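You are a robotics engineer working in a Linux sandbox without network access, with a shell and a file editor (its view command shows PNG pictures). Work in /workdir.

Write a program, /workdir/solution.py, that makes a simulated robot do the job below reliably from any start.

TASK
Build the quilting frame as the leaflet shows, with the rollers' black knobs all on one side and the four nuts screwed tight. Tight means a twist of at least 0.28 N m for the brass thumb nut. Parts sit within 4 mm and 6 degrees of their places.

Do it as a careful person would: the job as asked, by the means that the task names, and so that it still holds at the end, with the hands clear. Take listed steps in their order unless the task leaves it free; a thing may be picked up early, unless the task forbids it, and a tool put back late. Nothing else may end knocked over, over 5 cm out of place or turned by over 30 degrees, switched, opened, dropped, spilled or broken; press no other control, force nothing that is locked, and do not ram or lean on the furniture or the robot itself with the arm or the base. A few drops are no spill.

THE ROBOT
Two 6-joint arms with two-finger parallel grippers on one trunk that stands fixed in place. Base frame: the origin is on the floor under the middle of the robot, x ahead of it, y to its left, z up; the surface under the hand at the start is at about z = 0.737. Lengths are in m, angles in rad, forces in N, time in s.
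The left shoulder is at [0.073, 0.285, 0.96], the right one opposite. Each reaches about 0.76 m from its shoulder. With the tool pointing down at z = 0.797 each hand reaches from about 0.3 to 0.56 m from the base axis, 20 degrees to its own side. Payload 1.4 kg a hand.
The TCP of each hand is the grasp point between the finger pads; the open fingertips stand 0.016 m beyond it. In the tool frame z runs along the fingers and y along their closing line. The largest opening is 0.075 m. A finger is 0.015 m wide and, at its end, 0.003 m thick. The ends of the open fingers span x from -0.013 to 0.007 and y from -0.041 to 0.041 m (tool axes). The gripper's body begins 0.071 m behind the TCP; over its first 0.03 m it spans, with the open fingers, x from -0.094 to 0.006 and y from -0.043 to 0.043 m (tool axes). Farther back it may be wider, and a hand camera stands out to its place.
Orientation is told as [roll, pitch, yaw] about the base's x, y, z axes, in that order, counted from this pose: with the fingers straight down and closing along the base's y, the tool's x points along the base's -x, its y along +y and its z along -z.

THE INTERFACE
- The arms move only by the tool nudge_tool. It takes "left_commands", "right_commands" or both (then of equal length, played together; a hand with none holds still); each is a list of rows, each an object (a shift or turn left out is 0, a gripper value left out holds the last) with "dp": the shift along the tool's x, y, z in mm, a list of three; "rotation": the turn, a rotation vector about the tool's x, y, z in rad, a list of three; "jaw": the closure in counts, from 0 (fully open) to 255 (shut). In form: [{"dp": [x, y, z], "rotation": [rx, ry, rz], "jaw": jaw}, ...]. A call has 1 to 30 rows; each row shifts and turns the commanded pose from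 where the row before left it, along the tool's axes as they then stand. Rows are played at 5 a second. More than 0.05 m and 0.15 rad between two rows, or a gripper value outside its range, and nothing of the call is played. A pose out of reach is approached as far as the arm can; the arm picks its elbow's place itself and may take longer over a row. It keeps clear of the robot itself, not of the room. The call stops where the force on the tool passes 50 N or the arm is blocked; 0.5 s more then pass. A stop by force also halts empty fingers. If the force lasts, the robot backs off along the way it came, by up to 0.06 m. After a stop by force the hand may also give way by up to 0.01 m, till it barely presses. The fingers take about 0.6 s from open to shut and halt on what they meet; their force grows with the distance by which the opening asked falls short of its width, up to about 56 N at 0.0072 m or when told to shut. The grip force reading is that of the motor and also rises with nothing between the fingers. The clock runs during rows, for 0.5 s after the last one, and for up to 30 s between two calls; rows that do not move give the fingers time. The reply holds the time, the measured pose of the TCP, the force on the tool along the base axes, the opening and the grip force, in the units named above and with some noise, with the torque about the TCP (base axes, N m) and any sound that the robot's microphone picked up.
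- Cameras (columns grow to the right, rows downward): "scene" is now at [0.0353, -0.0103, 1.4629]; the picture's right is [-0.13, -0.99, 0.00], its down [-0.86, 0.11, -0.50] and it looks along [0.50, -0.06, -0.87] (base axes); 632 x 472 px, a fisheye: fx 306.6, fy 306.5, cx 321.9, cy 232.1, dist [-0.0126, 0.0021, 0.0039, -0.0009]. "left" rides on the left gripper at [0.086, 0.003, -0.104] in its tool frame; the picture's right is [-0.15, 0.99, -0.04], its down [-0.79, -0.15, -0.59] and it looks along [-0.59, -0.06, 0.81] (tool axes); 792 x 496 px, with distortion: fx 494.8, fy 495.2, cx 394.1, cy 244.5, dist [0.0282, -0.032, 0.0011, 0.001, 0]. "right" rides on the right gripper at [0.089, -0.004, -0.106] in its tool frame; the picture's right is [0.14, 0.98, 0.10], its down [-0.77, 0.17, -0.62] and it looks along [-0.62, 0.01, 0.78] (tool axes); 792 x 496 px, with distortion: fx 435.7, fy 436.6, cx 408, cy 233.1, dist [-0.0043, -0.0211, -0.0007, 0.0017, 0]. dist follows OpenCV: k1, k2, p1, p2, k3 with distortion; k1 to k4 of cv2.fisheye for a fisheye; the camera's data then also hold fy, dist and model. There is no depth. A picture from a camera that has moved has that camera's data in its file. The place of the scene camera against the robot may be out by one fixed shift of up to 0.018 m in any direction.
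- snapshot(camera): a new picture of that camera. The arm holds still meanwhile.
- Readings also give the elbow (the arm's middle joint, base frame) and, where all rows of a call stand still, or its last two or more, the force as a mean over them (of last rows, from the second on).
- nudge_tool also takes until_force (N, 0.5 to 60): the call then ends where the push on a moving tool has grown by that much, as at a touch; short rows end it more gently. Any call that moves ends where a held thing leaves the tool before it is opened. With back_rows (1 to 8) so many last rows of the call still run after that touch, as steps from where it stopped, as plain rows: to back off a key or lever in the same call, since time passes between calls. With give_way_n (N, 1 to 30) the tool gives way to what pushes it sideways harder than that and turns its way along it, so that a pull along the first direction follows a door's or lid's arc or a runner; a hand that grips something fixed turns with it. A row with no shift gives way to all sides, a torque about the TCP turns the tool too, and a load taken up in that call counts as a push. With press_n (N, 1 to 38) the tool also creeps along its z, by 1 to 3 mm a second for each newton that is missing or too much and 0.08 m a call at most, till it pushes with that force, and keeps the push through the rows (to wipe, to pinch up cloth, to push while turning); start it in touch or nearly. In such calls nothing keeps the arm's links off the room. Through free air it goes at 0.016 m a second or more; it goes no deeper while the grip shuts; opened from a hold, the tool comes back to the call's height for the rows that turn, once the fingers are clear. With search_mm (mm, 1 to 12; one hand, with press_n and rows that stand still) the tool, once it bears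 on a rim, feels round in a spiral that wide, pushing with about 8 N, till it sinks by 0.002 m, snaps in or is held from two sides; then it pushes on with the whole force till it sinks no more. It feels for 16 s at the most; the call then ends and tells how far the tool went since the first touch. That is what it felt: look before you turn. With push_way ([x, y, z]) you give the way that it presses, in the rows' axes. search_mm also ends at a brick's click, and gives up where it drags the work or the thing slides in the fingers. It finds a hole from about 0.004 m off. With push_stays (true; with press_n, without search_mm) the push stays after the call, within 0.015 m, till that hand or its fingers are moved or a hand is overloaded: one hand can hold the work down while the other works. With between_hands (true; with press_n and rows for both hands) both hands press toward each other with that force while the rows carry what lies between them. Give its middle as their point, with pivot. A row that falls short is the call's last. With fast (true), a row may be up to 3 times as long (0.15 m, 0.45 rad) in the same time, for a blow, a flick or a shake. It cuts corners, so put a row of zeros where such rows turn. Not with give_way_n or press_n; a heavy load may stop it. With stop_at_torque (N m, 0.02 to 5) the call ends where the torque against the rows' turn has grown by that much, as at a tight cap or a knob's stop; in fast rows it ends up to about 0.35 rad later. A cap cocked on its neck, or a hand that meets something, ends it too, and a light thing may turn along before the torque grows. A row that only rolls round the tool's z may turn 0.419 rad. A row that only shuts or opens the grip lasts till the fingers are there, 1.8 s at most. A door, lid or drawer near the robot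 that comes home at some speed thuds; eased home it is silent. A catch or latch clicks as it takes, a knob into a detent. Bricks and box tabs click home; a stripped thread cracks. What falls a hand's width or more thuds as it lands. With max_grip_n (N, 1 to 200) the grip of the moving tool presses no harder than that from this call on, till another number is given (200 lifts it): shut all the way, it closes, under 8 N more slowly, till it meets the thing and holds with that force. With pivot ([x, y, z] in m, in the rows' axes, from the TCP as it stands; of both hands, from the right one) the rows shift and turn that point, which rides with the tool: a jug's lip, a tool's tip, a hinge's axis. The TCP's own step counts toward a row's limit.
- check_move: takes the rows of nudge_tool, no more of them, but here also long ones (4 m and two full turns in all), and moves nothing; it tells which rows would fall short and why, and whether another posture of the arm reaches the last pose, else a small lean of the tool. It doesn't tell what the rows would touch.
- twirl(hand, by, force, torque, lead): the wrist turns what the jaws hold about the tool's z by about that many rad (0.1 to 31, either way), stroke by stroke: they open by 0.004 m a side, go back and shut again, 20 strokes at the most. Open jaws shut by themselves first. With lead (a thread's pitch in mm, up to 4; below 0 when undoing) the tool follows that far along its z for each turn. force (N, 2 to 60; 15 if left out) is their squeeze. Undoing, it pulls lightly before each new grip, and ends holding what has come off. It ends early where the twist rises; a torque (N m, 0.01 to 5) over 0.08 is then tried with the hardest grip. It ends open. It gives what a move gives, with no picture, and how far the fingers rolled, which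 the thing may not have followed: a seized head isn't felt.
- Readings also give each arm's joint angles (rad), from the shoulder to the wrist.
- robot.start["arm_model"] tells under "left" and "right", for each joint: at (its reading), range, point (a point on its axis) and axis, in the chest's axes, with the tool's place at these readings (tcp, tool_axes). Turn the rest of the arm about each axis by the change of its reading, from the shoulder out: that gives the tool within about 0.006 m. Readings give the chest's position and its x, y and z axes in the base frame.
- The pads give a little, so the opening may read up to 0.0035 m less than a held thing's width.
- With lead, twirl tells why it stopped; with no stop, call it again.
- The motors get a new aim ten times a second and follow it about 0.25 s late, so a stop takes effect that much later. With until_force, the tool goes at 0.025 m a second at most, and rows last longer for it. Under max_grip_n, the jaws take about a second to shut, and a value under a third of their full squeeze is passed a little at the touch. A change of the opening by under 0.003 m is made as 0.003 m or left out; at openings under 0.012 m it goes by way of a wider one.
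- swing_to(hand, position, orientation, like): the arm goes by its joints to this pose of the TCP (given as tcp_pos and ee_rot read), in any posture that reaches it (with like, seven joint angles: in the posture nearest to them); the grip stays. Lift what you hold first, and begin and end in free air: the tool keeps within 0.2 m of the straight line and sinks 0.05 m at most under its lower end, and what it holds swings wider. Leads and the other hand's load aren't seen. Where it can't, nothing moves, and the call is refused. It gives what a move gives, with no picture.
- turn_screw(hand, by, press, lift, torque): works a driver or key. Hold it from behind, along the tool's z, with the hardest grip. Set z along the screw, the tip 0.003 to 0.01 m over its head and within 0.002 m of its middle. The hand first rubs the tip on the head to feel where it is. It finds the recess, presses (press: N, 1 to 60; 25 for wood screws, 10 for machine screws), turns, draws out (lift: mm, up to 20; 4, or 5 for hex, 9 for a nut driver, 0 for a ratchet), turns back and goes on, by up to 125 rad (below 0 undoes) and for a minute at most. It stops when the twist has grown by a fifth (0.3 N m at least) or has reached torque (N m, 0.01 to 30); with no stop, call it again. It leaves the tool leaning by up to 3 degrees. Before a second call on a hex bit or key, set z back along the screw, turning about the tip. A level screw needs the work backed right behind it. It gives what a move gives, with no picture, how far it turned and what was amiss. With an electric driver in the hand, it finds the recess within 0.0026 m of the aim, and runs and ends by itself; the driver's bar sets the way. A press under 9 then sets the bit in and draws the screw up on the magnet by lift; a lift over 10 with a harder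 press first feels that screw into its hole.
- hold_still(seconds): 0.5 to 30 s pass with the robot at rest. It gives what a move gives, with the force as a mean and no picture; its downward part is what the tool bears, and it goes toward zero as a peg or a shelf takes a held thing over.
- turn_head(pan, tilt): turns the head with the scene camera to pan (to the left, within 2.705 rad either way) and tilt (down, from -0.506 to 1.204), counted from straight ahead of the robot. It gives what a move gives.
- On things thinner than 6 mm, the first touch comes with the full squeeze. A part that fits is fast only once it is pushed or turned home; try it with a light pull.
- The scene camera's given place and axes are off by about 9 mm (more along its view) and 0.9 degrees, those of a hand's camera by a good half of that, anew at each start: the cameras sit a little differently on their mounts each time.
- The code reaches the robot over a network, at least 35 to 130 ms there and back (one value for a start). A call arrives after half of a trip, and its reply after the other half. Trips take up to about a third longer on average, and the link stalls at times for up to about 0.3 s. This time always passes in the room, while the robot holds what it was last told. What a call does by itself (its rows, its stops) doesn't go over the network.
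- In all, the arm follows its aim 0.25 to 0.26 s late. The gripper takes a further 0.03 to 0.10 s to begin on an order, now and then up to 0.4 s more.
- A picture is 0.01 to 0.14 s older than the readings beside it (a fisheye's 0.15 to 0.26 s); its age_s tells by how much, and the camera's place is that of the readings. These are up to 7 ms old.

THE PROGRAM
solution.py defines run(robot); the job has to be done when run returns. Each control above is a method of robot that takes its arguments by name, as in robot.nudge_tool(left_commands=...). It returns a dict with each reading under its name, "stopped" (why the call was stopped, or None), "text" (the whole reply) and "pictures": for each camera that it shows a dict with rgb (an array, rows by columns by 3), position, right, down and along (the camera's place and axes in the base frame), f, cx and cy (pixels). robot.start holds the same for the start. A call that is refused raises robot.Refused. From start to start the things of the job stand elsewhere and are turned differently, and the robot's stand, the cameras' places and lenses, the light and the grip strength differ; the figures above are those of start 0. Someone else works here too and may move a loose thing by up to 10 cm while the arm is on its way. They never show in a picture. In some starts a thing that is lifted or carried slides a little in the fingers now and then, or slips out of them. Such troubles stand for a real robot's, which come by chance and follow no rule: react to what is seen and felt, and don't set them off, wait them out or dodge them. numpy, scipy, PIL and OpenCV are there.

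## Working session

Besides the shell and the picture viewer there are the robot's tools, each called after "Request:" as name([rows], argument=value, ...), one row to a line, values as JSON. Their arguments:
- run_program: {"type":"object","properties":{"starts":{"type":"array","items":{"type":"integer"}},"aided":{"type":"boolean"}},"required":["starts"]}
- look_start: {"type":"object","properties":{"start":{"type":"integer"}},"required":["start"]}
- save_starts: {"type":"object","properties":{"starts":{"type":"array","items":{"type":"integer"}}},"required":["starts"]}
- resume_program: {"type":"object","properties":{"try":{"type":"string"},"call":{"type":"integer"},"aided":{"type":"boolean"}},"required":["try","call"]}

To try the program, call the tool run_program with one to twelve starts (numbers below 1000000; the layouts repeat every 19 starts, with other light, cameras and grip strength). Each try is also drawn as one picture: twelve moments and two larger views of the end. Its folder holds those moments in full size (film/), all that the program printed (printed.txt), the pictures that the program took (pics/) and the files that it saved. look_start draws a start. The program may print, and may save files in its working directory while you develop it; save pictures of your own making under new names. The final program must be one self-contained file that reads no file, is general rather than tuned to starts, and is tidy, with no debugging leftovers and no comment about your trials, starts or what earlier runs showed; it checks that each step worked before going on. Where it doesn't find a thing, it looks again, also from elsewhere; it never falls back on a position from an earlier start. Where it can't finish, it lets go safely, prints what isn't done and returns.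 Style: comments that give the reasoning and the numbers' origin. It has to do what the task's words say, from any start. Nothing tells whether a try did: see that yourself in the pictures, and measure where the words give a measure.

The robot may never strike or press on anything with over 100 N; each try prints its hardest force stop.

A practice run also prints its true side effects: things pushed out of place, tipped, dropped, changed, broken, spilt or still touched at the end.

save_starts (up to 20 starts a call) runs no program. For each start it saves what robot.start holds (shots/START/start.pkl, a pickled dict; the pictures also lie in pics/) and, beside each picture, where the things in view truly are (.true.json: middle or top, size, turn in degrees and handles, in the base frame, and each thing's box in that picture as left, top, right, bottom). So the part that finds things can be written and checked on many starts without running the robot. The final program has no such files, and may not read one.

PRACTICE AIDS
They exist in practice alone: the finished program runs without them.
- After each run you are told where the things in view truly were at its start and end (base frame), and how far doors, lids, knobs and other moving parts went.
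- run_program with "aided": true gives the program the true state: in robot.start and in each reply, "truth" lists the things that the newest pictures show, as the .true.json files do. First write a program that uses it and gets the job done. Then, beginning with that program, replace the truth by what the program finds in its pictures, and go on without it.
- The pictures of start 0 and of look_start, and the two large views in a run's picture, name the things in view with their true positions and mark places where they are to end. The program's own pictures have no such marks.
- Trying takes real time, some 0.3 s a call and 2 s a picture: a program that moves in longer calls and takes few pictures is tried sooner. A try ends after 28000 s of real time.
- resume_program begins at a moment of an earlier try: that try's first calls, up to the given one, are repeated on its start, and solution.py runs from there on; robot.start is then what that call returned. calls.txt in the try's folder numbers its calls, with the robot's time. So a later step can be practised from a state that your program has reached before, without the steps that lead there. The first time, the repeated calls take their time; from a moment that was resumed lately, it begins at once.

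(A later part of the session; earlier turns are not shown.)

```bash
cd /workdir && wc -l src/*.py && cat dev/build.sh && cat dev/ed.py && cat src/e_find.py
```

```text
   314 src/a_geom.py
   172 src/b_pic.py
   318 src/c_arm.py
   338 src/d_world.py
   333 src/e_find.py
   459 src/f_plan.py
   755 src/g_job.py
  2689 total
#!/bin/bash
cd /workdir && cat src/[a-z]_*.py > dev/sol.py && python3 -m py_compile dev/sol.py
import re
def sub(f,a,b,n=1):
    p='/workdir/src/'+f; s=open(p).read()
    assert s.count(a)>=1,(f,a)
    assert n!=1 or s.count(a)==1,(f,a,s.count(a))
    open(p,'w').write(s.replace(a,b))
def between(f,a,b,new):
    p='/workdir/src/'+f; s=open(p).read()
    i=s.index(a); j=s.index(b,i) if b else len(s)
    open(p,'w').write(s[:i]+new+s[j:])
# ------------------------------------------------------------------------------------------
# Finding things whose place is unknown
# ------------------------------------------------------------------------------------------
TABLE_HEIGHT = .737  # as told, to within a centimetre or so; the filter refines it


class PlanView:
    """A picture redrawn as seen from above on a level plane; rows go along y, columns along x."""
    CELL = 2 * MM

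    def __init__(self, picture, middle, half):
        x, y = np.meshgrid(*(np.arange(-h, h, self.CELL) for h in half))
        points = np.stack([x, y, 0 * x], -1) + middle
        pixels = picture.project(points)
        shown = picture.inside(pixels, 2) & ((points - picture.pose[:3, 3]) @ picture.pose[:3, 2] > .03)
        shown[:2, :2] |= not shown.any()
        window = np.ix_(shown.any(1), shown.any(0))
        self.points, self.shown = points[window], shown[window]
        self.colours = cv2.blur(picture.colours(pixels[window]), (3, 3))

    def sweep(self, image, yaws, rate):
        """Best rating and its yaw for each cell; rate sees the image with that yaw along its rows."""
        h, w = image.shape[:2]
        best, best_yaw = np.full((h, w), -np.inf, np.float32), np.zeros((h, w))
        for yaw in yaws:
            c, s = abs(np.cos(yaw)), abs(np.sin(yaw))
            size = int(w * c + h * s) + 2, int(w * s + h * c) + 2
            A = cv2.getRotationMatrix2D((w / 2, h / 2), yaw / DEG, 1)
            A[:, 2] += (np.array(size) - (w, h)) / 2
            rating = rate(cv2.warpAffine(image, A, size, borderMode=cv2.BORDER_REPLICATE))
            rating = cv2.warpAffine(rating, A, (w, h), flags=cv2.INTER_LINEAR | cv2.WARP_INVERSE_MAP)
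            best_yaw[rating > best] = yaw
            best = np.maximum(best, rating)
        return np.where(self.shown, best, -np.inf), best_yaw

    def peaks(self, rating, yaws, count):
        tops = np.argwhere((rating == cv2.dilate(rating, np.ones((13, 13)))) & (rating > 0))
        tops = sorted(map(tuple, tops), key=lambda cell: -rating[cell])[:count]
        return [(rating[cell], self.points[cell], yaws[cell]) for cell in tops]


def slid(image, dx, dy):
    """The image's values at an offset, in cells, from each cell."""
    return np.roll(image, (-round(dy), -round(dx)), (0, 1))


def strangeness(colours, ground):
    """From 0 to 1, how unlike the ground about it each cell of a ground is, by the measure of
    that ground's own grain."""
    residual = colours - np.median(colours[ground], 0)
    odd = ((residual / [.08, .08, .4]) ** 2).sum(2)
    for _ in range(3):
        weight = (ground / (1 + (odd / 8) ** 2))[..., None]
        residual = colours - cv2.blur(weight * colours, (45, 45)) / (cv2.blur(weight, (45, 45))[..., None] + 1e-9)
        grain = np.cov(residual[ground].T, aweights=weight[ground][:, 0]) + np.diag([.006, .006, .03]) ** 2
        odd = (residual @ np.linalg.inv(grain) * residual).sum(2)
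    return odd / (odd + 16)


def kin(colours, material, slack):
    """Whether colours, counted from the mat's, are about as near to a material's as to any other."""
    colours = np.minimum(colours, COLOURS[BRASS][1])
    misses = {m: norm((colours - c) * [1, 1, .2], axis=-1) for m, c in COLOURS.items()}
    return misses[material] < np.min(list(misses.values()), 0) + slack


def rate_oblong(image, length, width):
    """How much more an image holds in a rectangle of this size (cells) than beside it and than
    beyond its ends; the grain, a rim or a shadow's edge goes on there."""
    along, across = int(length * .48) * 2 + 1, int(width * .45) * 2 + 1
    strips, caps = cv2.blur(image, (along, 3)), cv2.blur(image, (7, across))
    sides = sum(slid(strips, 0, k * (width / 2 + 6)) for k in (-1, 1))
    ends = sum(slid(caps, k * (length / 2 + 7), 0) for k in (-1, 1))
    return cv2.blur(image, (along, across)) - .3 * np.maximum(sides, ends) - .1 * (sides + ends)


# Length and width (mm) of what stands out of each part as it lies.
FOOTPRINTS = dict(rail=(BAR_LENGTH, RAIL_HEIGHT), keeper=(BAR_LENGTH, BAR_WIDTH - 2), leg=(LEG_BODY + TENON, LEG_SIDE),
                  roller=(ROLLER_BODY - 20, ROLLER_DIAMETER), nut=(NUT_DIAMETER, NUT_DIAMETER))
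# The ways it can lie: its turn, and how far its footprint's middle then is from its origin (mm).
ATTITUDES = dict(
    leg=[(k * np.pi / 2 * EY, k * (LEG_BODY - TENON / 2) / 2) for k in (1, -1)],
    rail=[(k * np.pi / 2 * EX, 0) for k in (0, 1, -1, 2)],
    keeper=[(k * np.pi / 2 * EX, 0) for k in (0, 1)],
    roller=[(k * np.pi * EZ, 0) for k in (0, 1)],
    nut=[(k * np.pi * EX, 0) for k in (0, 1)])
BARS = 'keeper', 'rail'
PROOF = 8  # evidence of a find: wrong ones stay under 7, a part in full view has 15 to 80, a nut 10


class Finder:
    """Proposes poses from a plan view and lets the filter's edge fit judge them."""

    def __init__(self, world, seats):
        self.world, self.seats = world, seats  # seats: the holders' and the frame's places
        self.mat_colours, self.newest = {}, (None, None)

    def colour_at(self, picture, body, points, material=None):
        """The median colour that shows at some of a body's points; NaN if most are out of sight."""
        scenery, eye = self.world.scenery(picture), picture.pose[:3, 3]
        points = apply(body.pose, points * self.world.scale)
        depth, owner, materials, _ = cast(scenery, eye, points - eye)
        own = owner // 100 == scenery.index(body)
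        pixels = picture.project(points[own | (depth > 1) if material is None else own & (materials == material)])
        pixels = pixels[picture.inside(pixels)]
        return np.median(picture.colours(pixels[None])[0], 0) if len(pixels) > len(points) / 4 else np.full(3, np.nan)

    def knob_shows(self, picture, roller):
        """A roller's edges are much alike either way round.  But its knob is darker than the other
        end, where that can be seen, and by 0.5 to 1.5 than the cloth."""
        solid = roller.solids[-1]
        knob, cloth, plain = (self.colour_at(picture, roller, k * solid.middle + .7 * (solid.corners - solid.middle))[2]
                              for k in (1, 0, -1))
        return knob < cloth - .3 and not plain < knob

    def right_colour(self, picture, body):
        """Whether what shows in a body's place has its colour."""
        if body.kind == 'roller' and not self.knob_shows(picture, body):
            return False
        if picture.arm not in self.mat_colours:
            return True
        material = body.solids[0].material
        colour = self.colour_at(picture, body, .7 * SKINS[body.kind], material)
        return kin(colour - self.mat_colours[picture.arm], material, .02)

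    def unexplained(self, picture):
        """A plan view at half a lying part's height, how strange each of its cells looks, and
        where a ground should show.  Also notes the mat's colour, which tells the camera's cast."""
        w, eye = self.world, picture.pose[:3, 3]
        view = PlanView(picture, w.board.pose[:3, 3] + .006 * EZ, (.33, .66))
        _, owner, _, normal = cast(w.scenery(picture), eye, view.points.reshape(-1, 3) - eye)
        owner = np.where(view.shown.ravel() & (normal[:, 2] > .9), owner, 0).reshape(view.shown.shape)
        strange, bare = np.zeros(owner.shape), np.zeros(owner.shape, bool)
        for which in (-1, 1, 100):  # the table, the mat, the base
            ground = cv2.erode(np.uint8(owner == which), np.ones((3, 3))) > 0
            if ground.sum() > 500:
                strange, bare = strange + ground * strangeness(view.colours, ground), bare | ground
                if which == 1:
                    self.mat_colours[picture.arm] = np.median(view.colours[ground], 0)
        return view, strange, bare

    def board(self, picture):
        """The blue mat is colder than the table around it and than the base on it."""
        w, view = self.world, PlanView(picture, [.5, 0, TABLE_HEIGHT + BOARD_SIZE[2] * MM], (.4, .8))

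        def rate(warmth):
            def total(length, width):
                size = tuple(int(v * w.mm / view.CELL / 2) * 2 + 1 for v in (length, width))
                return cv2.blur(warmth, size, borderType=cv2.BORDER_REPLICATE) * length * width, length * width
            (outer, n2), (mat, n1) = total(BOARD_SIZE[0] + 30, BOARD_SIZE[1] + 30), total(*BOARD_SIZE[:2])
            base, n0 = total(*BASE_SIZE[:2])
            base = slid(base, BASE_X * w.mm / view.CELL, 0)
            return (outer - mat) / (n2 - n1) + base / n0 - 2 * (mat - base) / (n1 - n0)

        warmth = view.colours[..., :2].sum(2)
        warmth = np.clip(warmth - np.percentile(warmth[view.shown], 2), 0, .45)
        for _, point, yaw in view.peaks(*view.sweep(warmth, np.arange(-20, 21, 1.5) * DEG, rate), 3):
            before = w.save()
            w.put(w.board, None, flat(point, yaw), spread(10, 10, 0, 2))
            w.put(w.base, w.board, w.on(w.board, flat([BASE_X * MM, 0, BASE_SIZE[2] * MM])), spread(4, 0, 0, 1))
            if w.fit_best(picture, w.scenery(picture), [w.board, w.base], 9) > GOOD_MATCH:
                return True
            w.restore(before)
        return False

    def proposals(self, picture, kind):
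        """Spots and yaws at which something like a part shows, the likeliest first."""
        w = self.world
        if self.newest[0] is not picture:
            self.newest = picture, self.unexplained(picture)
        view, strange, bare = self.newest[1]
        if picture.arm not in self.mat_colours:
            return []
        coloured = kin(view.colours - self.mat_colours[picture.arm], SHAPES[kind][0].material, .06)
        image = np.float32(np.where(bare, strange * (.5 + .5 * coloured), .25))
        length, width = np.array(FOOTPRINTS[kind]) * w.mm / view.CELL
        rating, yaws = view.sweep(image, np.arange(0, np.pi, 4.5 / length), lambda i: rate_oblong(i, length, width))
        # Far from the board it is more likely the leaflet or the floor that looks strange.
        away = box_distance(apply(inverse(w.board.pose), view.points.reshape(-1, 3)), *w.board.bounds)
        rating = rating - np.clip(4 * (away - .05), 0, .3).reshape(rating.shape)
        return [(point, yaw) for value, point, yaw in view.peaks(rating, yaws, 30) if value > .2]

    def explained(self, point):
        """Whether a part is known to lie at a point."""
        return any(box_distance(apply(inverse(b.pose), [point]) / b.scale, *b.bounds)[0] < .006
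                   for b in self.world.known()[2:])

    def share_in_view(self, picture, kind, M):
        return picture.inside(picture.project(apply(M, SKINS[kind] * self.world.scale)), 0).mean()

    def lying(self, picture, kind, point, yaw, attitude):
        """The pose of a part that lies on the ground, if its footprint's middle shows at a point."""
        w, eye, (vector, offset) = self.world, picture.pose[:3, 3], attitude
        M = pose(turn(yaw * EZ) @ turn(vector), point)
        for _ in range(2):  # slide along the ray to the height at which it rests
            middle = eye + (point - eye) * (M[2, 3] - eye[2]) / (point[2] - eye[2])
            M = w.rest(kind, pose(M[:3, :3], middle - turn(yaw * EZ)[:, 0] * offset * w.mm))
        return M

    def guesses(self, picture, body, point, yaw):
        """For each way of lying: the body, its pose, and that pose's spread."""
        w, kind = self.world, body.kind
        for M in (self.lying(picture, kind, point, yaw, attitude) for attitude in ATTITUDES[kind]):
            leans = np.ptp(w.floors(apply(M, SKINS[kind] * w.scale))) > MM  # across the board's or the base's rim
            if self.share_in_view(picture, kind, M) > .9 or body.relative is not None:
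                yield body, M, spread(5, .5 + 3 * leans, 6 * leans, 2.5 * (kind != 'nut'))

    def wild_guesses(self, picture, body, point, yaw):
        """The same for a part that has tumbled: a nut may stand on its rim, and a long part may
        lie on something that is known, or about a centimetre high on something that is not."""
        w, kind = self.world, body.kind
        if kind == 'nut':
            for yaw in np.arange(8) * np.pi / 4:
                yield body, self.lying(picture, kind, point, yaw, (np.pi / 2 * EX, 0)), spread(5, .5, 3, 12)
            return
        for M in (self.lying(picture, kind, point, yaw, attitude) for attitude in ATTITUDES[kind]):
            poses = [shifted(M, .01 * EZ)]
            for slide in (0, .015, -.015):
                N = w.propped(body, shifted(M, slide * turn(yaw * EZ)[:, 0]))
                if all(abs(difference(N, other) / TUMBLE)[2:].max() > 1.5 for other in [M, *poses]):
                    poses.append(N)
            yield from ((body, N, TUMBLE) for N in poses if self.share_in_view(picture, kind, N) > .9)

    def clues(self, picture):
        """What speaks for a leg at each pixel: for each of eight directions, an edge nearby that
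        nothing known explains; then the colour of its wood, and of its stud."""
        smooth = cv2.GaussianBlur(picture.rgb, (0, 0), 1)
        down, right = np.gradient(smooth, axis=(0, 1))
        squared = ((right + 1j * down) ** 2).sum(2)  # its angle is twice the slope's
        slope, angle = np.float32(np.sqrt(abs(squared))), np.angle(squared) / 2
        pixels, across = np.mgrid[:picture.size[0], :picture.size[1]].T, np.stack([np.cos(angle), np.sin(angle)], -1)
        crest = slope >= np.maximum(lookup(slope, pixels + across), lookup(slope, pixels - across))
        _, owner, _, normal = cast(self.world.scenery(picture), picture.pose[:3, 3], picture.rays(pixels[::2, ::2]))
        faces = cv2.resize(np.float32(owner + normal @ [.1, .2, .4]).reshape(pixels[::2, ::2, 0].shape), picture.size)
        known = cv2.morphologyEx(faces, cv2.MORPH_GRADIENT, np.ones((3, 3))) > .05
        clear = crest * np.clip((slope / (smooth.mean(2) + 30) - .025) / .06, 0, np.where(known, .4, 1))
        edges = [cv2.dilate(clear * np.clip(2.5 * np.cos(2 * angle - k * np.pi / 4) - 1.3, 0, 1), np.ones((5, 5))) - .3
                 for k in range(8)]
        warmth = (picture.colours(pixels) - self.mat_colours[picture.arm])[..., :2].sum(2)
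        warm = np.clip((warmth - .35) / .2, 0, 1)
        return [*edges, warm - 1, -warm]

    def scan(self, picture, leg):
        """A leg that has fallen may lie, lean or stand anyhow, pale on pale.  So slide its outline
        in every attitude over the picture, tile by tile; returns the poses that fit best."""
        w, eye, half, found = self.world, picture.pose[:3, 3], 66, []
        maps = np.pad(np.float32(self.clues(picture)), [(0, 0), (half, half), (half, half)], constant_values=-.3)
        windows = np.lib.stride_tricks.sliding_window_view(maps, (2 * half,) * 2, (1, 2))[..., ::3, ::3]
        model, middle, spine = Body('leg'), leg.bounds[0] * w.scale, np.arange(0, LEG_BODY + STUD, 4)
        model.scale = w.scale
        for tile in np.mgrid[half:picture.size[0]:2 * half, half:picture.size[1]:2 * half].reshape(2, -1).T:
            ray = picture.rays([tile])[0]
            point = eye + ray * (w.board.pose[2, 3] + .025 - eye[2]) / min(ray[2], -.1)
            if norm(point - eye) > .52 or box_distance(apply(inverse(w.board.pose), [point]), *w.board.bounds)[0] > .15:
                continue
            for tilt, yaw in itertools.product(np.arange(0, 117, 13) * DEG, np.arange(0, 360, 9) * DEG):
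                height = max(0, np.cos(tilt)) * .05
                model.pose = pose(turn(yaw * EZ) @ turn(tilt * EY), point + ray / ray[2] * height) @ pose(p=-middle)
                edges = Edges(picture, [model], [model])
                layers = np.r_[np.round(np.arctan2(*edges.normals.T[::-1]) * 8 / np.pi) % 8, 8 + (spine > LEG_BODY)]
                pixels = np.vstack([edges.pixels, picture.project(apply(model.pose, np.outer(spine, EZ) * w.mm))])
                columns, rows = np.clip(pixels.round().astype(int), 0, picture.size).T
                score = windows[layers.astype(int), rows, columns].sum(0) / np.sqrt(len(rows))
                shift = 3 * np.array(np.unravel_index(score.argmax(), score.shape)[::-1]) - half
                swing = np.cross(unit(ray), unit(picture.rays([tile + shift])[0]))
                found.append((-score.max(), turned(model.pose, swing, eye)))
        poses = []
        for _, M in sorted(found, key=by_cost):
            if len(poses) < 12 and all(norm(difference(M, N) * [1, 1, 1, .04, .04, .04]) > .018 for N in poses):
                poses.append(M)
        for M in poses:  # down along the line of sight, till its core comes to rest
            ray, core = apply(M, middle) - eye, apply(M, SKINS['leg'] * [.3, .3, 1] * w.scale)
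            for shift in np.outer(np.arange(.05, -.05, -.003), ray / ray[2]):
                if w.lifts(leg, core + shift).max() > -.009 * norm(M[:2, 2]):
                    break
            yield leg, shifted(M, shift), 1.3 * TUMBLE

    def choose(self, picture, guesses, needed):
        """Adopt the guess with the most evidence, if that is more than needed; returns its body."""
        w, chosen = self.world, None
        before = best = w.save()
        for body, M, deviations in list(guesses):
            w.restore(before)
            w.put(body, w.carrier(M), M, deviations)
            w.fit_best(picture, w.scenery(picture), [body], 6 if deviations[3] else 3)
            print('         try', body.kind, M[:3, 3].round(3).tolist(), np.round(body.marks, 2).tolist(), self.right_colour(picture, body))
            if body.match > GOOD_MATCH - .05 and body.evidence > needed and self.right_colour(picture, body):
                chosen, best, needed = body, w.save(), body.evidence + 2  # the likelier guesses come first
        w.restore(best)
        w.aim_camera(picture)
        return chosen

    def seated(self, picture, kind):
        """Seek missing parts at the free seats for their kind."""
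        w = self.world
        # A roller can lie farther along its cradle, and a nut farther down its stud.
        deviations = 1e-3 * np.array([3 if kind == 'roller' else .5, .5, 4 if kind == 'nut' else .3, 0, 0, 20])
        for M in (w.where(seat) for seat in self.seats if seat.kind == kind):
            free = all(norm((b.pose - M)[:3, 3]) > .02 for b in w.known(kind))
            if free and w.missing(kind) and self.share_in_view(picture, kind, M) > .6:
                self.choose(picture, [(w.missing(kind)[0], M @ flat(0 * EZ, yaw), deviations) for yaw in (0, np.pi)], PROOF)

    def parts(self, picture, proof=PROOF, tumbled=()):
        """Seek all missing parts in a hand's picture; those of some kinds may have tumbled.  In some
        light the two kinds of bar look much alike, so both are tried wherever one of them may lie."""
        w, tried = self.world, []
        for kind in tumbled:
            self.seated(picture, kind)
        for kind in (kind for kind in FOOTPRINTS if w.missing(kind)):
            alike, needed = BARS if kind in BARS else (kind,), proof / (2 if kind == 'nut' else 1)
            spots = (spot for spot in self.proposals(picture, kind) if not self.explained(spot[0])
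                     and all(kinds != alike or norm(spot[0] - point) > .01 for kinds, point in tried))
            for point, yaw in itertools.islice(spots, len(w.missing(kind)) + 2):
                tried.append((alike, point))
                bodies = [w.missing(k)[0] for k in alike if w.missing(k) and w.missing(kind)]
                guesses = [guess for body in bodies for guess in self.guesses(picture, body, point, yaw)
                           if body.kind in tumbled or guess[1][2, 2] > -.5]  # a rail on its teeth looks like a keeper
                found = self.choose(picture, guesses, needed)
                for body in [found] if found else bodies:
                    if body.kind in tumbled and not (found and found.match > CLEAR_MATCH):
                        self.choose(picture, self.wild_guesses(picture, body, point, yaw),
                                    self.surpassing(found) if found else 1.3 * needed)

    @staticmethod
    def surpassing(part):
        """The evidence that it takes to overturn what is believed of a part."""
        return 1.3 * max(part.evidence, 0) + PROOF / 2

    def review(self, picture, part):
        """From close by, make sure on which face a bar or a nut lies."""
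        if part.kind in (*BARS, 'nut'):
            guesses = self.guesses(picture, part, part.pose[:3, 3], yaw_of(part.pose))
            self.choose(picture, guesses, self.surpassing(part))
```

```bash
cd /workdir && sed -n 1,420p src/g_job.py
```

```text
def frame_places(base):
    """The leaflet's steps.  Within a step the far places come first: the hand then never has
    to reach over what it has built."""
    def place(kind, x, y, z, entry, supports=(), yaw=0.0):
        return Place(kind, base, flat(np.array([x, y, z]) * MM, yaw), entry, supports)

    sides, rail_top = (SOCKET_Y, -SOCKET_Y), LEG_BODY + RAIL_HEIGHT
    legs = [place('leg', x, y, 0, TENON) for x in (SOCKET_X, -SOCKET_X) for y in sides]
    rails = [place('rail', 0, y, LEG_BODY + RAIL_HEIGHT / 2, STUD, legs[i::2]) for i, y in enumerate(sides)]
    rollers = [place('roller', k * NOTCH_PITCH, 0, rail_top - NOTCH_DEPTH + AXLE / 2, 19, rails, -np.pi / 2)
               for k in (1, 0, -1)]
    keepers = [place('keeper', 0, y, rail_top + KEEPER_HEIGHT / 2, STUD - RAIL_HEIGHT, legs[i::2])
               for i, y in enumerate(sides)]
    nuts = [place('nut', *leg.relative[:2, 3] / MM, LEG_BODY + STUD + NUT_HEIGHT / 2 - NUT_ENTRY, NUT_ENTRY, [leg])
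            for leg in legs]
    return legs + rails + rollers + keepers + nuts


def holder_places(board):
    """Where the legs and the rollers wait."""
    return ([Place('leg', board, flat(np.array([k * RACK_PITCH, RACK_Y, RACK_HEIGHT]) * MM)) for k in np.arange(-1.5, 2)]
            + [Place('roller', board, flat(np.array([CRADLE_X, CRADLE_Y + k * CRADLE_PITCH, CRADLE_AXIS]) * MM))
               for k in (-1, 0, 1)])


# How many degrees short of lying upright, or on its side, a part may be let go and still fall
# that way: some 12 to 20 less than its section's tipping angle.
SHORT_OF_FLAT = dict(keeper=[46], rail=[22, 32], nut=[45, 10])
TWIST = .4  # N m: the 0.28 that is asked, and enough to spare for the reading's error


class Lowering:
    """Brings a held part down into its place.  The wrist is far too soft to slide a part that
    bears on a rim, so after a miss the part is lifted and aimed anew."""
    HOVER = .003  # over a rim: heights are known to about 1 mm, and corrections err by as much

    def __init__(self, world, arm, place, symmetry, look):
        self.world, self.arm, self.part, self.look = world, arm, arm.held, look
        self.place, self.symmetry, self.entry = place, symmetry, place.entry * world.mm
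        self.end = -EZ * TENON * world.mm * (place.kind == 'leg')  # the point that has to fit
        self.holes = np.outer([-1, 1], EX) * SOCKET_X * world.mm * (place.kind in BARS and place.entry > 0)
        self.rim, self.first_held = self.entry, self.part.relative

    def seat(self):
        return self.world.where(self.place) @ self.symmetry

    def above(self, height):
        """The hand's pose with the part so high over its seat."""
        return shifted(self.seat() @ inverse(self.part.relative), height * EZ)

    def height(self):
        """Over the seat; of a bar at the higher hole, as one hole may take and the other miss."""
        M = self.arm.true_pose(self.arm.q) @ self.part.relative
        return (apply(M, self.holes) - apply(self.seat(), self.holes))[:, 2].max()

    def swing(self):
        """How the part's end moves for each radian of the shoulder."""
        return self.arm.jacobian(self.arm.q, apply(self.part.relative, self.end))[:3, 1]

    def aim(self, aside):
        """Hover where the shoulder alone will bring the end to the middle of its opening."""
        yaw = dict(leg=15, nut=200).get(self.part.kind, 6)
        for _ in range(3):
            self.look()
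            before, slant = self.arm.q, self.swing() / self.swing()[2]
            self.arm.settle(shifted(self.above(self.rim), aside + self.HOVER * slant), apply(self.part.relative, self.end),
                            (.5, .5, 1.3, 20, 20, yaw), 5, slant)
            if self.arm.q is before:
                break

    def dip(self, height):
        """Down by the shoulder alone: friction keeps the other joints exactly where they are,
        whereas a straight move strays by a millimetre or two."""
        step = np.eye(6)[1] * (height - self.height()) / self.swing()[2]
        self.arm.follow([self.arm.q + step / 2, self.arm.q + step], 0 * EZ)
        print('      dip', round(self.height() * 1000, 1))

    def lower(self):
        """Straight down in stages, till the part stays behind."""
        while True:
            goal = max(self.height() - .009, -.003)
            self.arm.move(self.above(goal), .004, -EZ * bool(self.entry))
            print('      lower', round(goal * 1000, 1), round(self.height() * 1000, 1))
            if goal == -.003 or self.height() > goal + .005:
                return

    def wiggle(self, radius, push):
        """A push with a small spiral and some twisting slips a part off a rounded edge."""
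        M, path = self.above(self.height()), []
        for i, share in enumerate([*np.linspace(0, 1, 21), .6, .2, 0]):
            offset = share * radius * turn(i * np.pi / 4 * EZ)[:, 0]
            twist = share * 10 * radius * np.sin(i * 1.2) * EZ
            path.append(self.arm.reach(shifted(turned(M, twist, self.seat()[:3, 3]), offset), .01))
        self.arm.follow([q for q in path if q is not None] or [self.arm.q], -push * EZ)
        print('      wiggled', round(self.height() * 1000, 1))

    def insert(self, attempts):
        """Returns whether the part got home, or so near that it will fall the rest of the way."""
        home = np.clip(self.entry / 4, .002, .005) + .002 * self.holes.any()
        for attempt in attempts:
            if self.rim < self.entry:  # it is in, but binds
                self.wiggle(.004, 4)
            else:
                # A picture can be a millimetre out, so later tries go round the aim.
                aside = turn(2.4 * attempt * EZ)[:, 0] * (attempt > 1) * (.5 + attempt / 10) * MM
                self.arm.move(self.above(self.rim + self.HOVER + MM), .004, 0 * EZ if attempt else None)
                self.aim(aside)
                self.dip(self.rim - .005)
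                if self.height() > max(self.rim - .004, home):
                    self.wiggle(.004, 3)
            if self.height() < min(self.rim, self.entry - .003):
                self.lower()
            self.look(loaded=True)
            print('      seen', round(self.height() * 1000, 1))
            if self.height() < home:
                return True
            self.rim = self.height() if self.height() < self.entry - .004 else max(self.height(), self.entry)
            self.world.loosen(self.world.base, spread(.5, 0, 0, .2))
            if norm(difference(self.part.relative, self.first_held)[3:]) > 12 * DEG:
                break  # it has swung between the pads so far that the hand's way must be planned anew
        return False


class Screwing:
    """Turns a nut with the fingers: the hand swings round the stud, opens and swings back.
    The robot's own twirl would need the hand upright, which the far studs do not allow."""

    def __init__(self, world, planner, place):
        self.world, self.planner, self.place, self.nut = world, planner, place, place.part
        self.arm, self.tilt, self.first, self.last = planner.strokes(self.nut, self.seat())
        self.middle = self.yaw = (self.first + self.last) / 2
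        self.unseen = np.inf  # how far the nut has been turned since the last picture

    def seat(self):
        return shifted(self.world.where(self.place), -THREAD * self.world.mm * EZ)

    def gap(self):
        return (self.nut.pose - self.seat())[2, 3]

    def hold(self, yaw):
        return self.planner.nut_grip(self.nut.pose, yaw, self.tilt)

    def swing(self, yaw, force=None):
        """Round the stud to a yaw; returns the torque that is read about the vertical."""
        yaws = np.linspace(self.yaw, yaw, int(abs(yaw - self.yaw) / .125) + 2)[1:]
        path = [self.arm.reach(self.hold(y), .01) for y in yaws]
        if any(q is None for q in path):
            raise Trouble('a nut has got out of reach')
        self.arm.follow(path, force)
        self.yaw = yaw
        return self.arm.value('moment')[2]

    def grasp(self, yaw, force):
        w, arm = self.world, self.arm
        self.swing(yaw)
        for _ in range(3):
            if self.unseen > 150 * DEG:
                w.loosen(w.base, spread(.4, 0, 0, .1))  # it creeps on the mat
                w.look(arm)
                self.unseen = 0.0
            arm.settle(self.hold(yaw), PADS, (1.8, 1.8, 1.8, 40, 40, 80), tries=3)
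            arm.jaws(0, force)
            if -.004 < arm.opening - NUT_DIAMETER * w.mm < .002:
                return
            arm.jaws(NUT_OPENING)
            self.unseen = np.inf
        raise Trouble('the grip missed a nut on its stud')

    def stroke(self, push):
        """The gentle grip lets the pads slide before they drag the frame, and at the seat.  There
        they roll off the nut after 70 degrees or more, so the last millimetre's strokes are shorter."""
        lead = PITCH * MM / (2 * np.pi)
        angle = min(self.first - self.last, 60 * DEG + max(0, self.gap() - .9 * MM) / lead)
        self.grasp(self.middle + angle / 2, 12)
        try:
            self.swing(self.middle - angle / 2, -push * EZ)
        finally:
            if self.arm.opening < .015 and self.gap() < .002:  # they did roll off, so it is at its seat
                self.world.put(self.nut, self.world.base, self.seat(), spread(.35, .15, .05, 0))
        self.arm.jaws(NUT_OPENING)
        self.unseen += angle
        sunk = lead * angle
        self.nut.relative = shifted(self.nut.relative, -EZ * np.clip(self.gap(), 0, sunk))
        self.world.loosen(self.nut, spread(0, .4 * sunk / MM, 0, 0))
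        self.world.refresh()
        return sunk

    def tighten(self, force):
        """A short, firm stroke in steps of 5 degrees, each of which adds about 0.07 N m.  Returns
        the twist reached: the torque read, less the joints' friction as felt with open jaws."""
        yaws = self.middle + np.arange(25, -26, -5) * DEG
        yaws = yaws[(yaws < self.first + DEG) & (yaws > self.last - DEG)]
        self.swing(yaws[0])
        friction = np.median([self.swing(yaw) for yaw in yaws[2::2]])
        self.unseen = np.inf
        self.grasp(yaws[0], force)
        twists = [0.0]
        for yaw in yaws[1:]:
            twists.append(self.swing(yaw, 0 * EZ) - friction)
            if sorted(twists)[-2] > TWIST:  # twice, as one reading may be a stray
                break
        print('      twist', force, round(friction, 2), np.round(twists, 2).tolist(), 'gap', round(self.gap() * 1000, 1))
        self.arm.follow([self.arm.q], 0 * EZ)
        self.arm.jaws(NUT_OPENING)
        return sorted(twists)[-2]

    def run_down(self):
        """Gently to the seat, and one stroke more."""
        left = self.gap()
        for i in itertools.count():
            seated = self.gap() < .3 * MM or left < -1.5 * MM
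            left -= self.stroke(3 if i < 2 else 1)  # a push of 3 N starts the thread
            print('      stroke', i, round(self.gap() * 1000, 1), round(left * 1000, 1))
            if seated:
                break
        if self.gap() > .002:
            raise Trouble('a nut is stuck above its seat')

    def make_tight(self):
        for force in (40, 200, 200):
            twist = self.tighten(force)
            if twist > TWIST:
                break
            if twist < TWIST / 3:  # not at the seat yet
                for _ in range(3):
                    self.stroke(1)
        if twist < TWIST - .05:
            raise Trouble(f'a nut took a twist of only {twist:.2f} N m')
        if self.gap() > .002:
            raise Trouble('a nut is stuck above its seat')
        self.place.tight = True


class Builder:
    """The job itself.  Each step looks before it acts, and checks what came of it."""

    def __init__(self, robot):
        self.link = Link(robot)
        self.world = World(self.link)
        self.places, self.holders = frame_places(self.world.base), holder_places(self.world.board)
        self.finder, self.planner = Finder(self.world, self.holders + self.places), Planner(self.world)
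        self.grip = self.watcher = None

    # --- getting about
    def park(self, arm):
        """Out to the side, where the arm hides nothing from the head camera.  Not with a part,
        which would fall to the floor if it slipped there."""
        w, goal = self.world, tool_pose([.25, .5 * arm.side, .99], .8 * arm.side)
        if not arm.held and norm(arm.pose[:3, 3] - goal[:3, 3]) > .04:
            blind = w.board.relative is None  # at the start the hands are above everything
            arm.follow(self.planner.eased(arm, [arm.q, arm.reach(goal)]) if blind else self.planner.way(arm, goal))
            arm.anchor()  # rows are relative, so their small errors add up
            w.refresh()

    def travel(self, arm, goal):
        self.watcher = None
        self.world.refresh()
        self.park(self.world.other(arm))
        arm.follow(self.planner.way(arm, goal))
        self.world.refresh()

    def rise(self, arm, height, step=.008):
        """Straight up; where the arm is too short for that, up and back along the fingers."""
        start = arm.true_pose(arm.q)
        for share in (0, .3, .7):
            path = arm.line(shifted(start, height * unit(EZ - share * 3 * start[:3, 2])), step)
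            if path:
                break
        arm.follow(path or self.planner.eased(arm, [arm.q, self.planner.raised(arm, arm.q, start, start[2, 3] + height, 0)]))
        self.world.refresh()

    def sight(self, point, stances):
        """Bring a hand to the best of some stances (cost, arm, yaw from its heading, tilt, camera's
        height over the board) that shows a point below the fingertips.  Returns its arm, or None."""
        w, options = self.world, []
        for cost, arm, yaw, tilt, height in stances:
            out = point[:2] - arm.foot
            M = tool_pose(0 * EZ, np.arctan2(out[1], out[0]) + yaw, tilt)
            ray = M[:3, :3] @ [-.44, 0, .9]
            eye = point + ray / ray[2] * (w.board.pose[2, 3] + height - point[2])
            M = shifted(M, eye - apply(M, arm.camera[:3, 3]))
            hidden = cast(w.known() + [DECK_SCREEN], eye, [point - eye])[0][0] < .88
            options.append((cost + self.planner.strain(arm, M, 0) + 2 * hidden, arm, M))
        for cost, arm, M in sorted(options, key=by_cost):
            if cost < np.inf:
                self.park(w.other(arm))
                if self.planner.hand_gap(arm, arm.reach(M), M, .075) > .02:
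                    with contextlib.suppress(NoWay):
                        self.travel(arm, M)
                        if arm.opening < .07:
                            arm.jaws(.075)
                        return arm
        return None

    def view(self, point, suspects=None, swing=0.0, arms=None):
        """Look down at a point with a free hand's camera; with the head's if none gets there."""
        arm = self.sight(point, [((yaw - swing) ** 2 / 2 + tilt + 2 * norm(point[:2] - arm.foot), arm, yaw, tilt, .32)
                                 for arm in arms or self.world.arms if not arm.held
                                 for yaw in np.arange(-1.2, 1.3, .4) for tilt in (-.15, .1, .35)])
        return self.world.look(arm, suspects) if arm else self.overview(suspects)

    def watch(self, holder):
        """A hand's own camera cannot tell how a long part has swung toward it between the pads.
        So let the other hand look along the closing line; returns its arm, or None."""
        arm, point = self.world.other(holder), holder.held.pose[:3, 3]
        out, line = point[:2] - arm.foot, holder.pose[:2, 1] * np.sign(holder.pose[1, 1] * holder.side)
        best = np.arctan2(line[1], line[0]) - np.arctan2(out[1], out[0])
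        level = point[2] - self.world.board.pose[2, 3]
        return self.sight(point, [(2 * off ** 2 + 4 * height + tilt, arm, best + off, tilt, level + height)
                                  for off in np.arange(-.9, 1, .15) for tilt in (.4, .55, .7) for height in (.15, .19, .23)])

    def stand_back(self):
        """Both arms out of the way, so that what is planned next does not depend on them."""
        for arm in sorted(self.world.arms, key=lambda arm: arm is not self.watcher):
            self.park(arm)
        self.watcher = None
        self.planner.memo.clear()

    def overview(self, suspects=None):
        self.stand_back()
        return self.world.look(None, suspects)

    # --- finding
    def survey(self):
        """Find the board, then what stands in its holders, then the loose parts."""
        w = self.world
        self.stand_back()
        for pan, tilt in ((0, 1.05), (.3, .95), (-.3, .95), (0, 1.2)):
            self.link.call('turn_head', pan=pan, tilt=tilt)
            picture = w.snapshot()
            if self.finder.board(picture):
                break
        else:
            raise Trouble('the project board is not to be seen')
        for leg, hole in zip(w.missing('leg'), self.holders):
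            w.put(leg, w.board, w.where(hole), spread(.6, .3, .2, 2))
        for arm, y in itertools.product(w.arms[::-1], (.1, .33)):
            picture = self.view(apply(w.board.pose, [0, y * arm.side, 0]), arms=[arm])
        self.finder.seated(picture, 'roller')
        # A part that stays unknown may be bumped into, or have another laid on it.
        for swing in (0, .6, -.6):
            self.seek([kind for kind in ('keeper', 'rail', 'nut', 'roller') if w.missing(kind)], 1, swing, tumbled=['roller'])

    def loose(self, kind):
        return [b for b in self.world.known(kind) if all(place.part is not b for place in self.places)]

    def seek(self, kinds, spare, swing=0.0, **options):
        """The head camera is too coarse to tell how a part lies: it only shows where to look
        with a hand.  spare: how many spots to try beyond the number of parts that are missing."""
        w, picture = self.world, self.overview() if kinds else None
        for kind, spots in [(kind, self.finder.proposals(picture, kind)) for kind in kinds]:
            tried, count = [], len(w.missing(kind)) + spare
            for point, _ in spots:
                fresh = all(norm(point - other) > .06 for other in tried) and not self.finder.explained(point)
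                if fresh and w.missing(kind) and len(tried) < count:
                    self.finder.parts(self.view(point, swing=swing), **options)
                    tried.append(point)

    def search(self, kind):
        """Look till a part of this kind is at hand: where the head camera suggests, then all
        over the work area, beginning where one was last seen or else behind the leg rack."""
        w = self.world
        last = next((b.pose[:2, 3] for b in w.missing(kind) if b.pose[2, 3]), apply(w.board.pose, [0, -.48, 0])[:2])
        spots = apply(w.board.pose, [[x, y, 0] for x in (0, -.18, .16) for y in np.arange(-.48, .5, .16)])
        spots = sorted([np.r_[last, spots[0, 2]], *spots], key=lambda spot: norm(spot[:2] - last))
        for swing, count, proof in ((0, 1, PROOF), (.7, 1, PROOF), (-.7, None, .7 * PROOF), (.4, None, .4 * PROOF)):
            for spot in [None, *spots[:count]]:
                # The first round is also for a part that is not needed yet, but may be in the way.
                if not w.missing(kind) or self.loose(kind) and swing:
                    return
                if spot is None:
                    self.seek([kind], 1 if self.loose(kind) else 3, swing, proof=proof, tumbled=[kind])
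                else:
                    self.finder.parts(self.view(spot, swing=swing), proof, [kind])

    def confirm(self, part, seek):
        """Raise unless a part showed in the last picture, or does from elsewhere within seek of
        where it is believed; it then counts as missing."""
        if part.match < GOOD_MATCH:
            self.view(part.pose[:3, 3], {self.world.base: SHOVE, part: seek}, swing=.4)
        if part.match < GOOD_MATCH - .05 and part.seen > 8:
            self.world.forget(part)
            raise Trouble(f'a {part.kind} is not where it was expected')

    # --- taking and putting
    def choose(self, place):
        """Which part to take how, and where to: its place, or a spot for a change of grip.  Empty if
        there is no way.  What lies on the base goes first, before the frame is built over it."""
        parts = self.loose(place.kind)
        if not parts:
            raise Trouble(f'no {place.kind} is to be seen')
        self.stand_back()
        urgent = [part for part in parts if part.parent is self.world.base]
        return self.cheapest(urgent, place) or self.cheapest([part for part in parts if part not in urgent], place)

    def cheapest(self, parts, place):
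        planner, goal = self.planner, self.world.where(place)[:3, 3]
        parts = sorted(parts, key=lambda b: norm(b.pose[:3, 3] - goal))
        best = (np.inf,)
        for part in parts:
            # A part that lies farther off is better kept for a place nearer to it.
            detour = 4 * (norm(part.pose[:3, 3] - goal) - norm(parts[0].pose[:3, 3] - goal))
            plan = planner.transfer(part, place, best[0] - detour) if best[0] > .5 else None
            if plan:
                best = (plan[0] + detour, *plan[1:], place, part)
        for part in parts:
            if best[0] > 2:
                plan = planner.relay(part, place, self.relay_spots(part, place), best[0] - 1)
                best = (*plan, part) if plan else best
        return best[1:]

    def relay_spots(self, part, place):
        """Where a part can wait for a new grip: a leg in a free socket, a keeper bar on the rollers,
        anything on the mat.  What lies on a wrong face is also tipped over by a quarter turn."""
        w, spots = self.world, []
        upward = abs(part.pose[2, 2]) if part.kind == 'keeper' else 1 if part.kind == 'roller' else part.pose[2, 2]
        roll = np.arccos(round(.7 * upward))
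        if part.kind == 'leg':
            roll = np.pi / 2 * (upward < UPRIGHT)
            spots += [Place('leg', w.base, p.relative, p.entry) for p in self.places[3::-1] if not p.part and p is not place]
```

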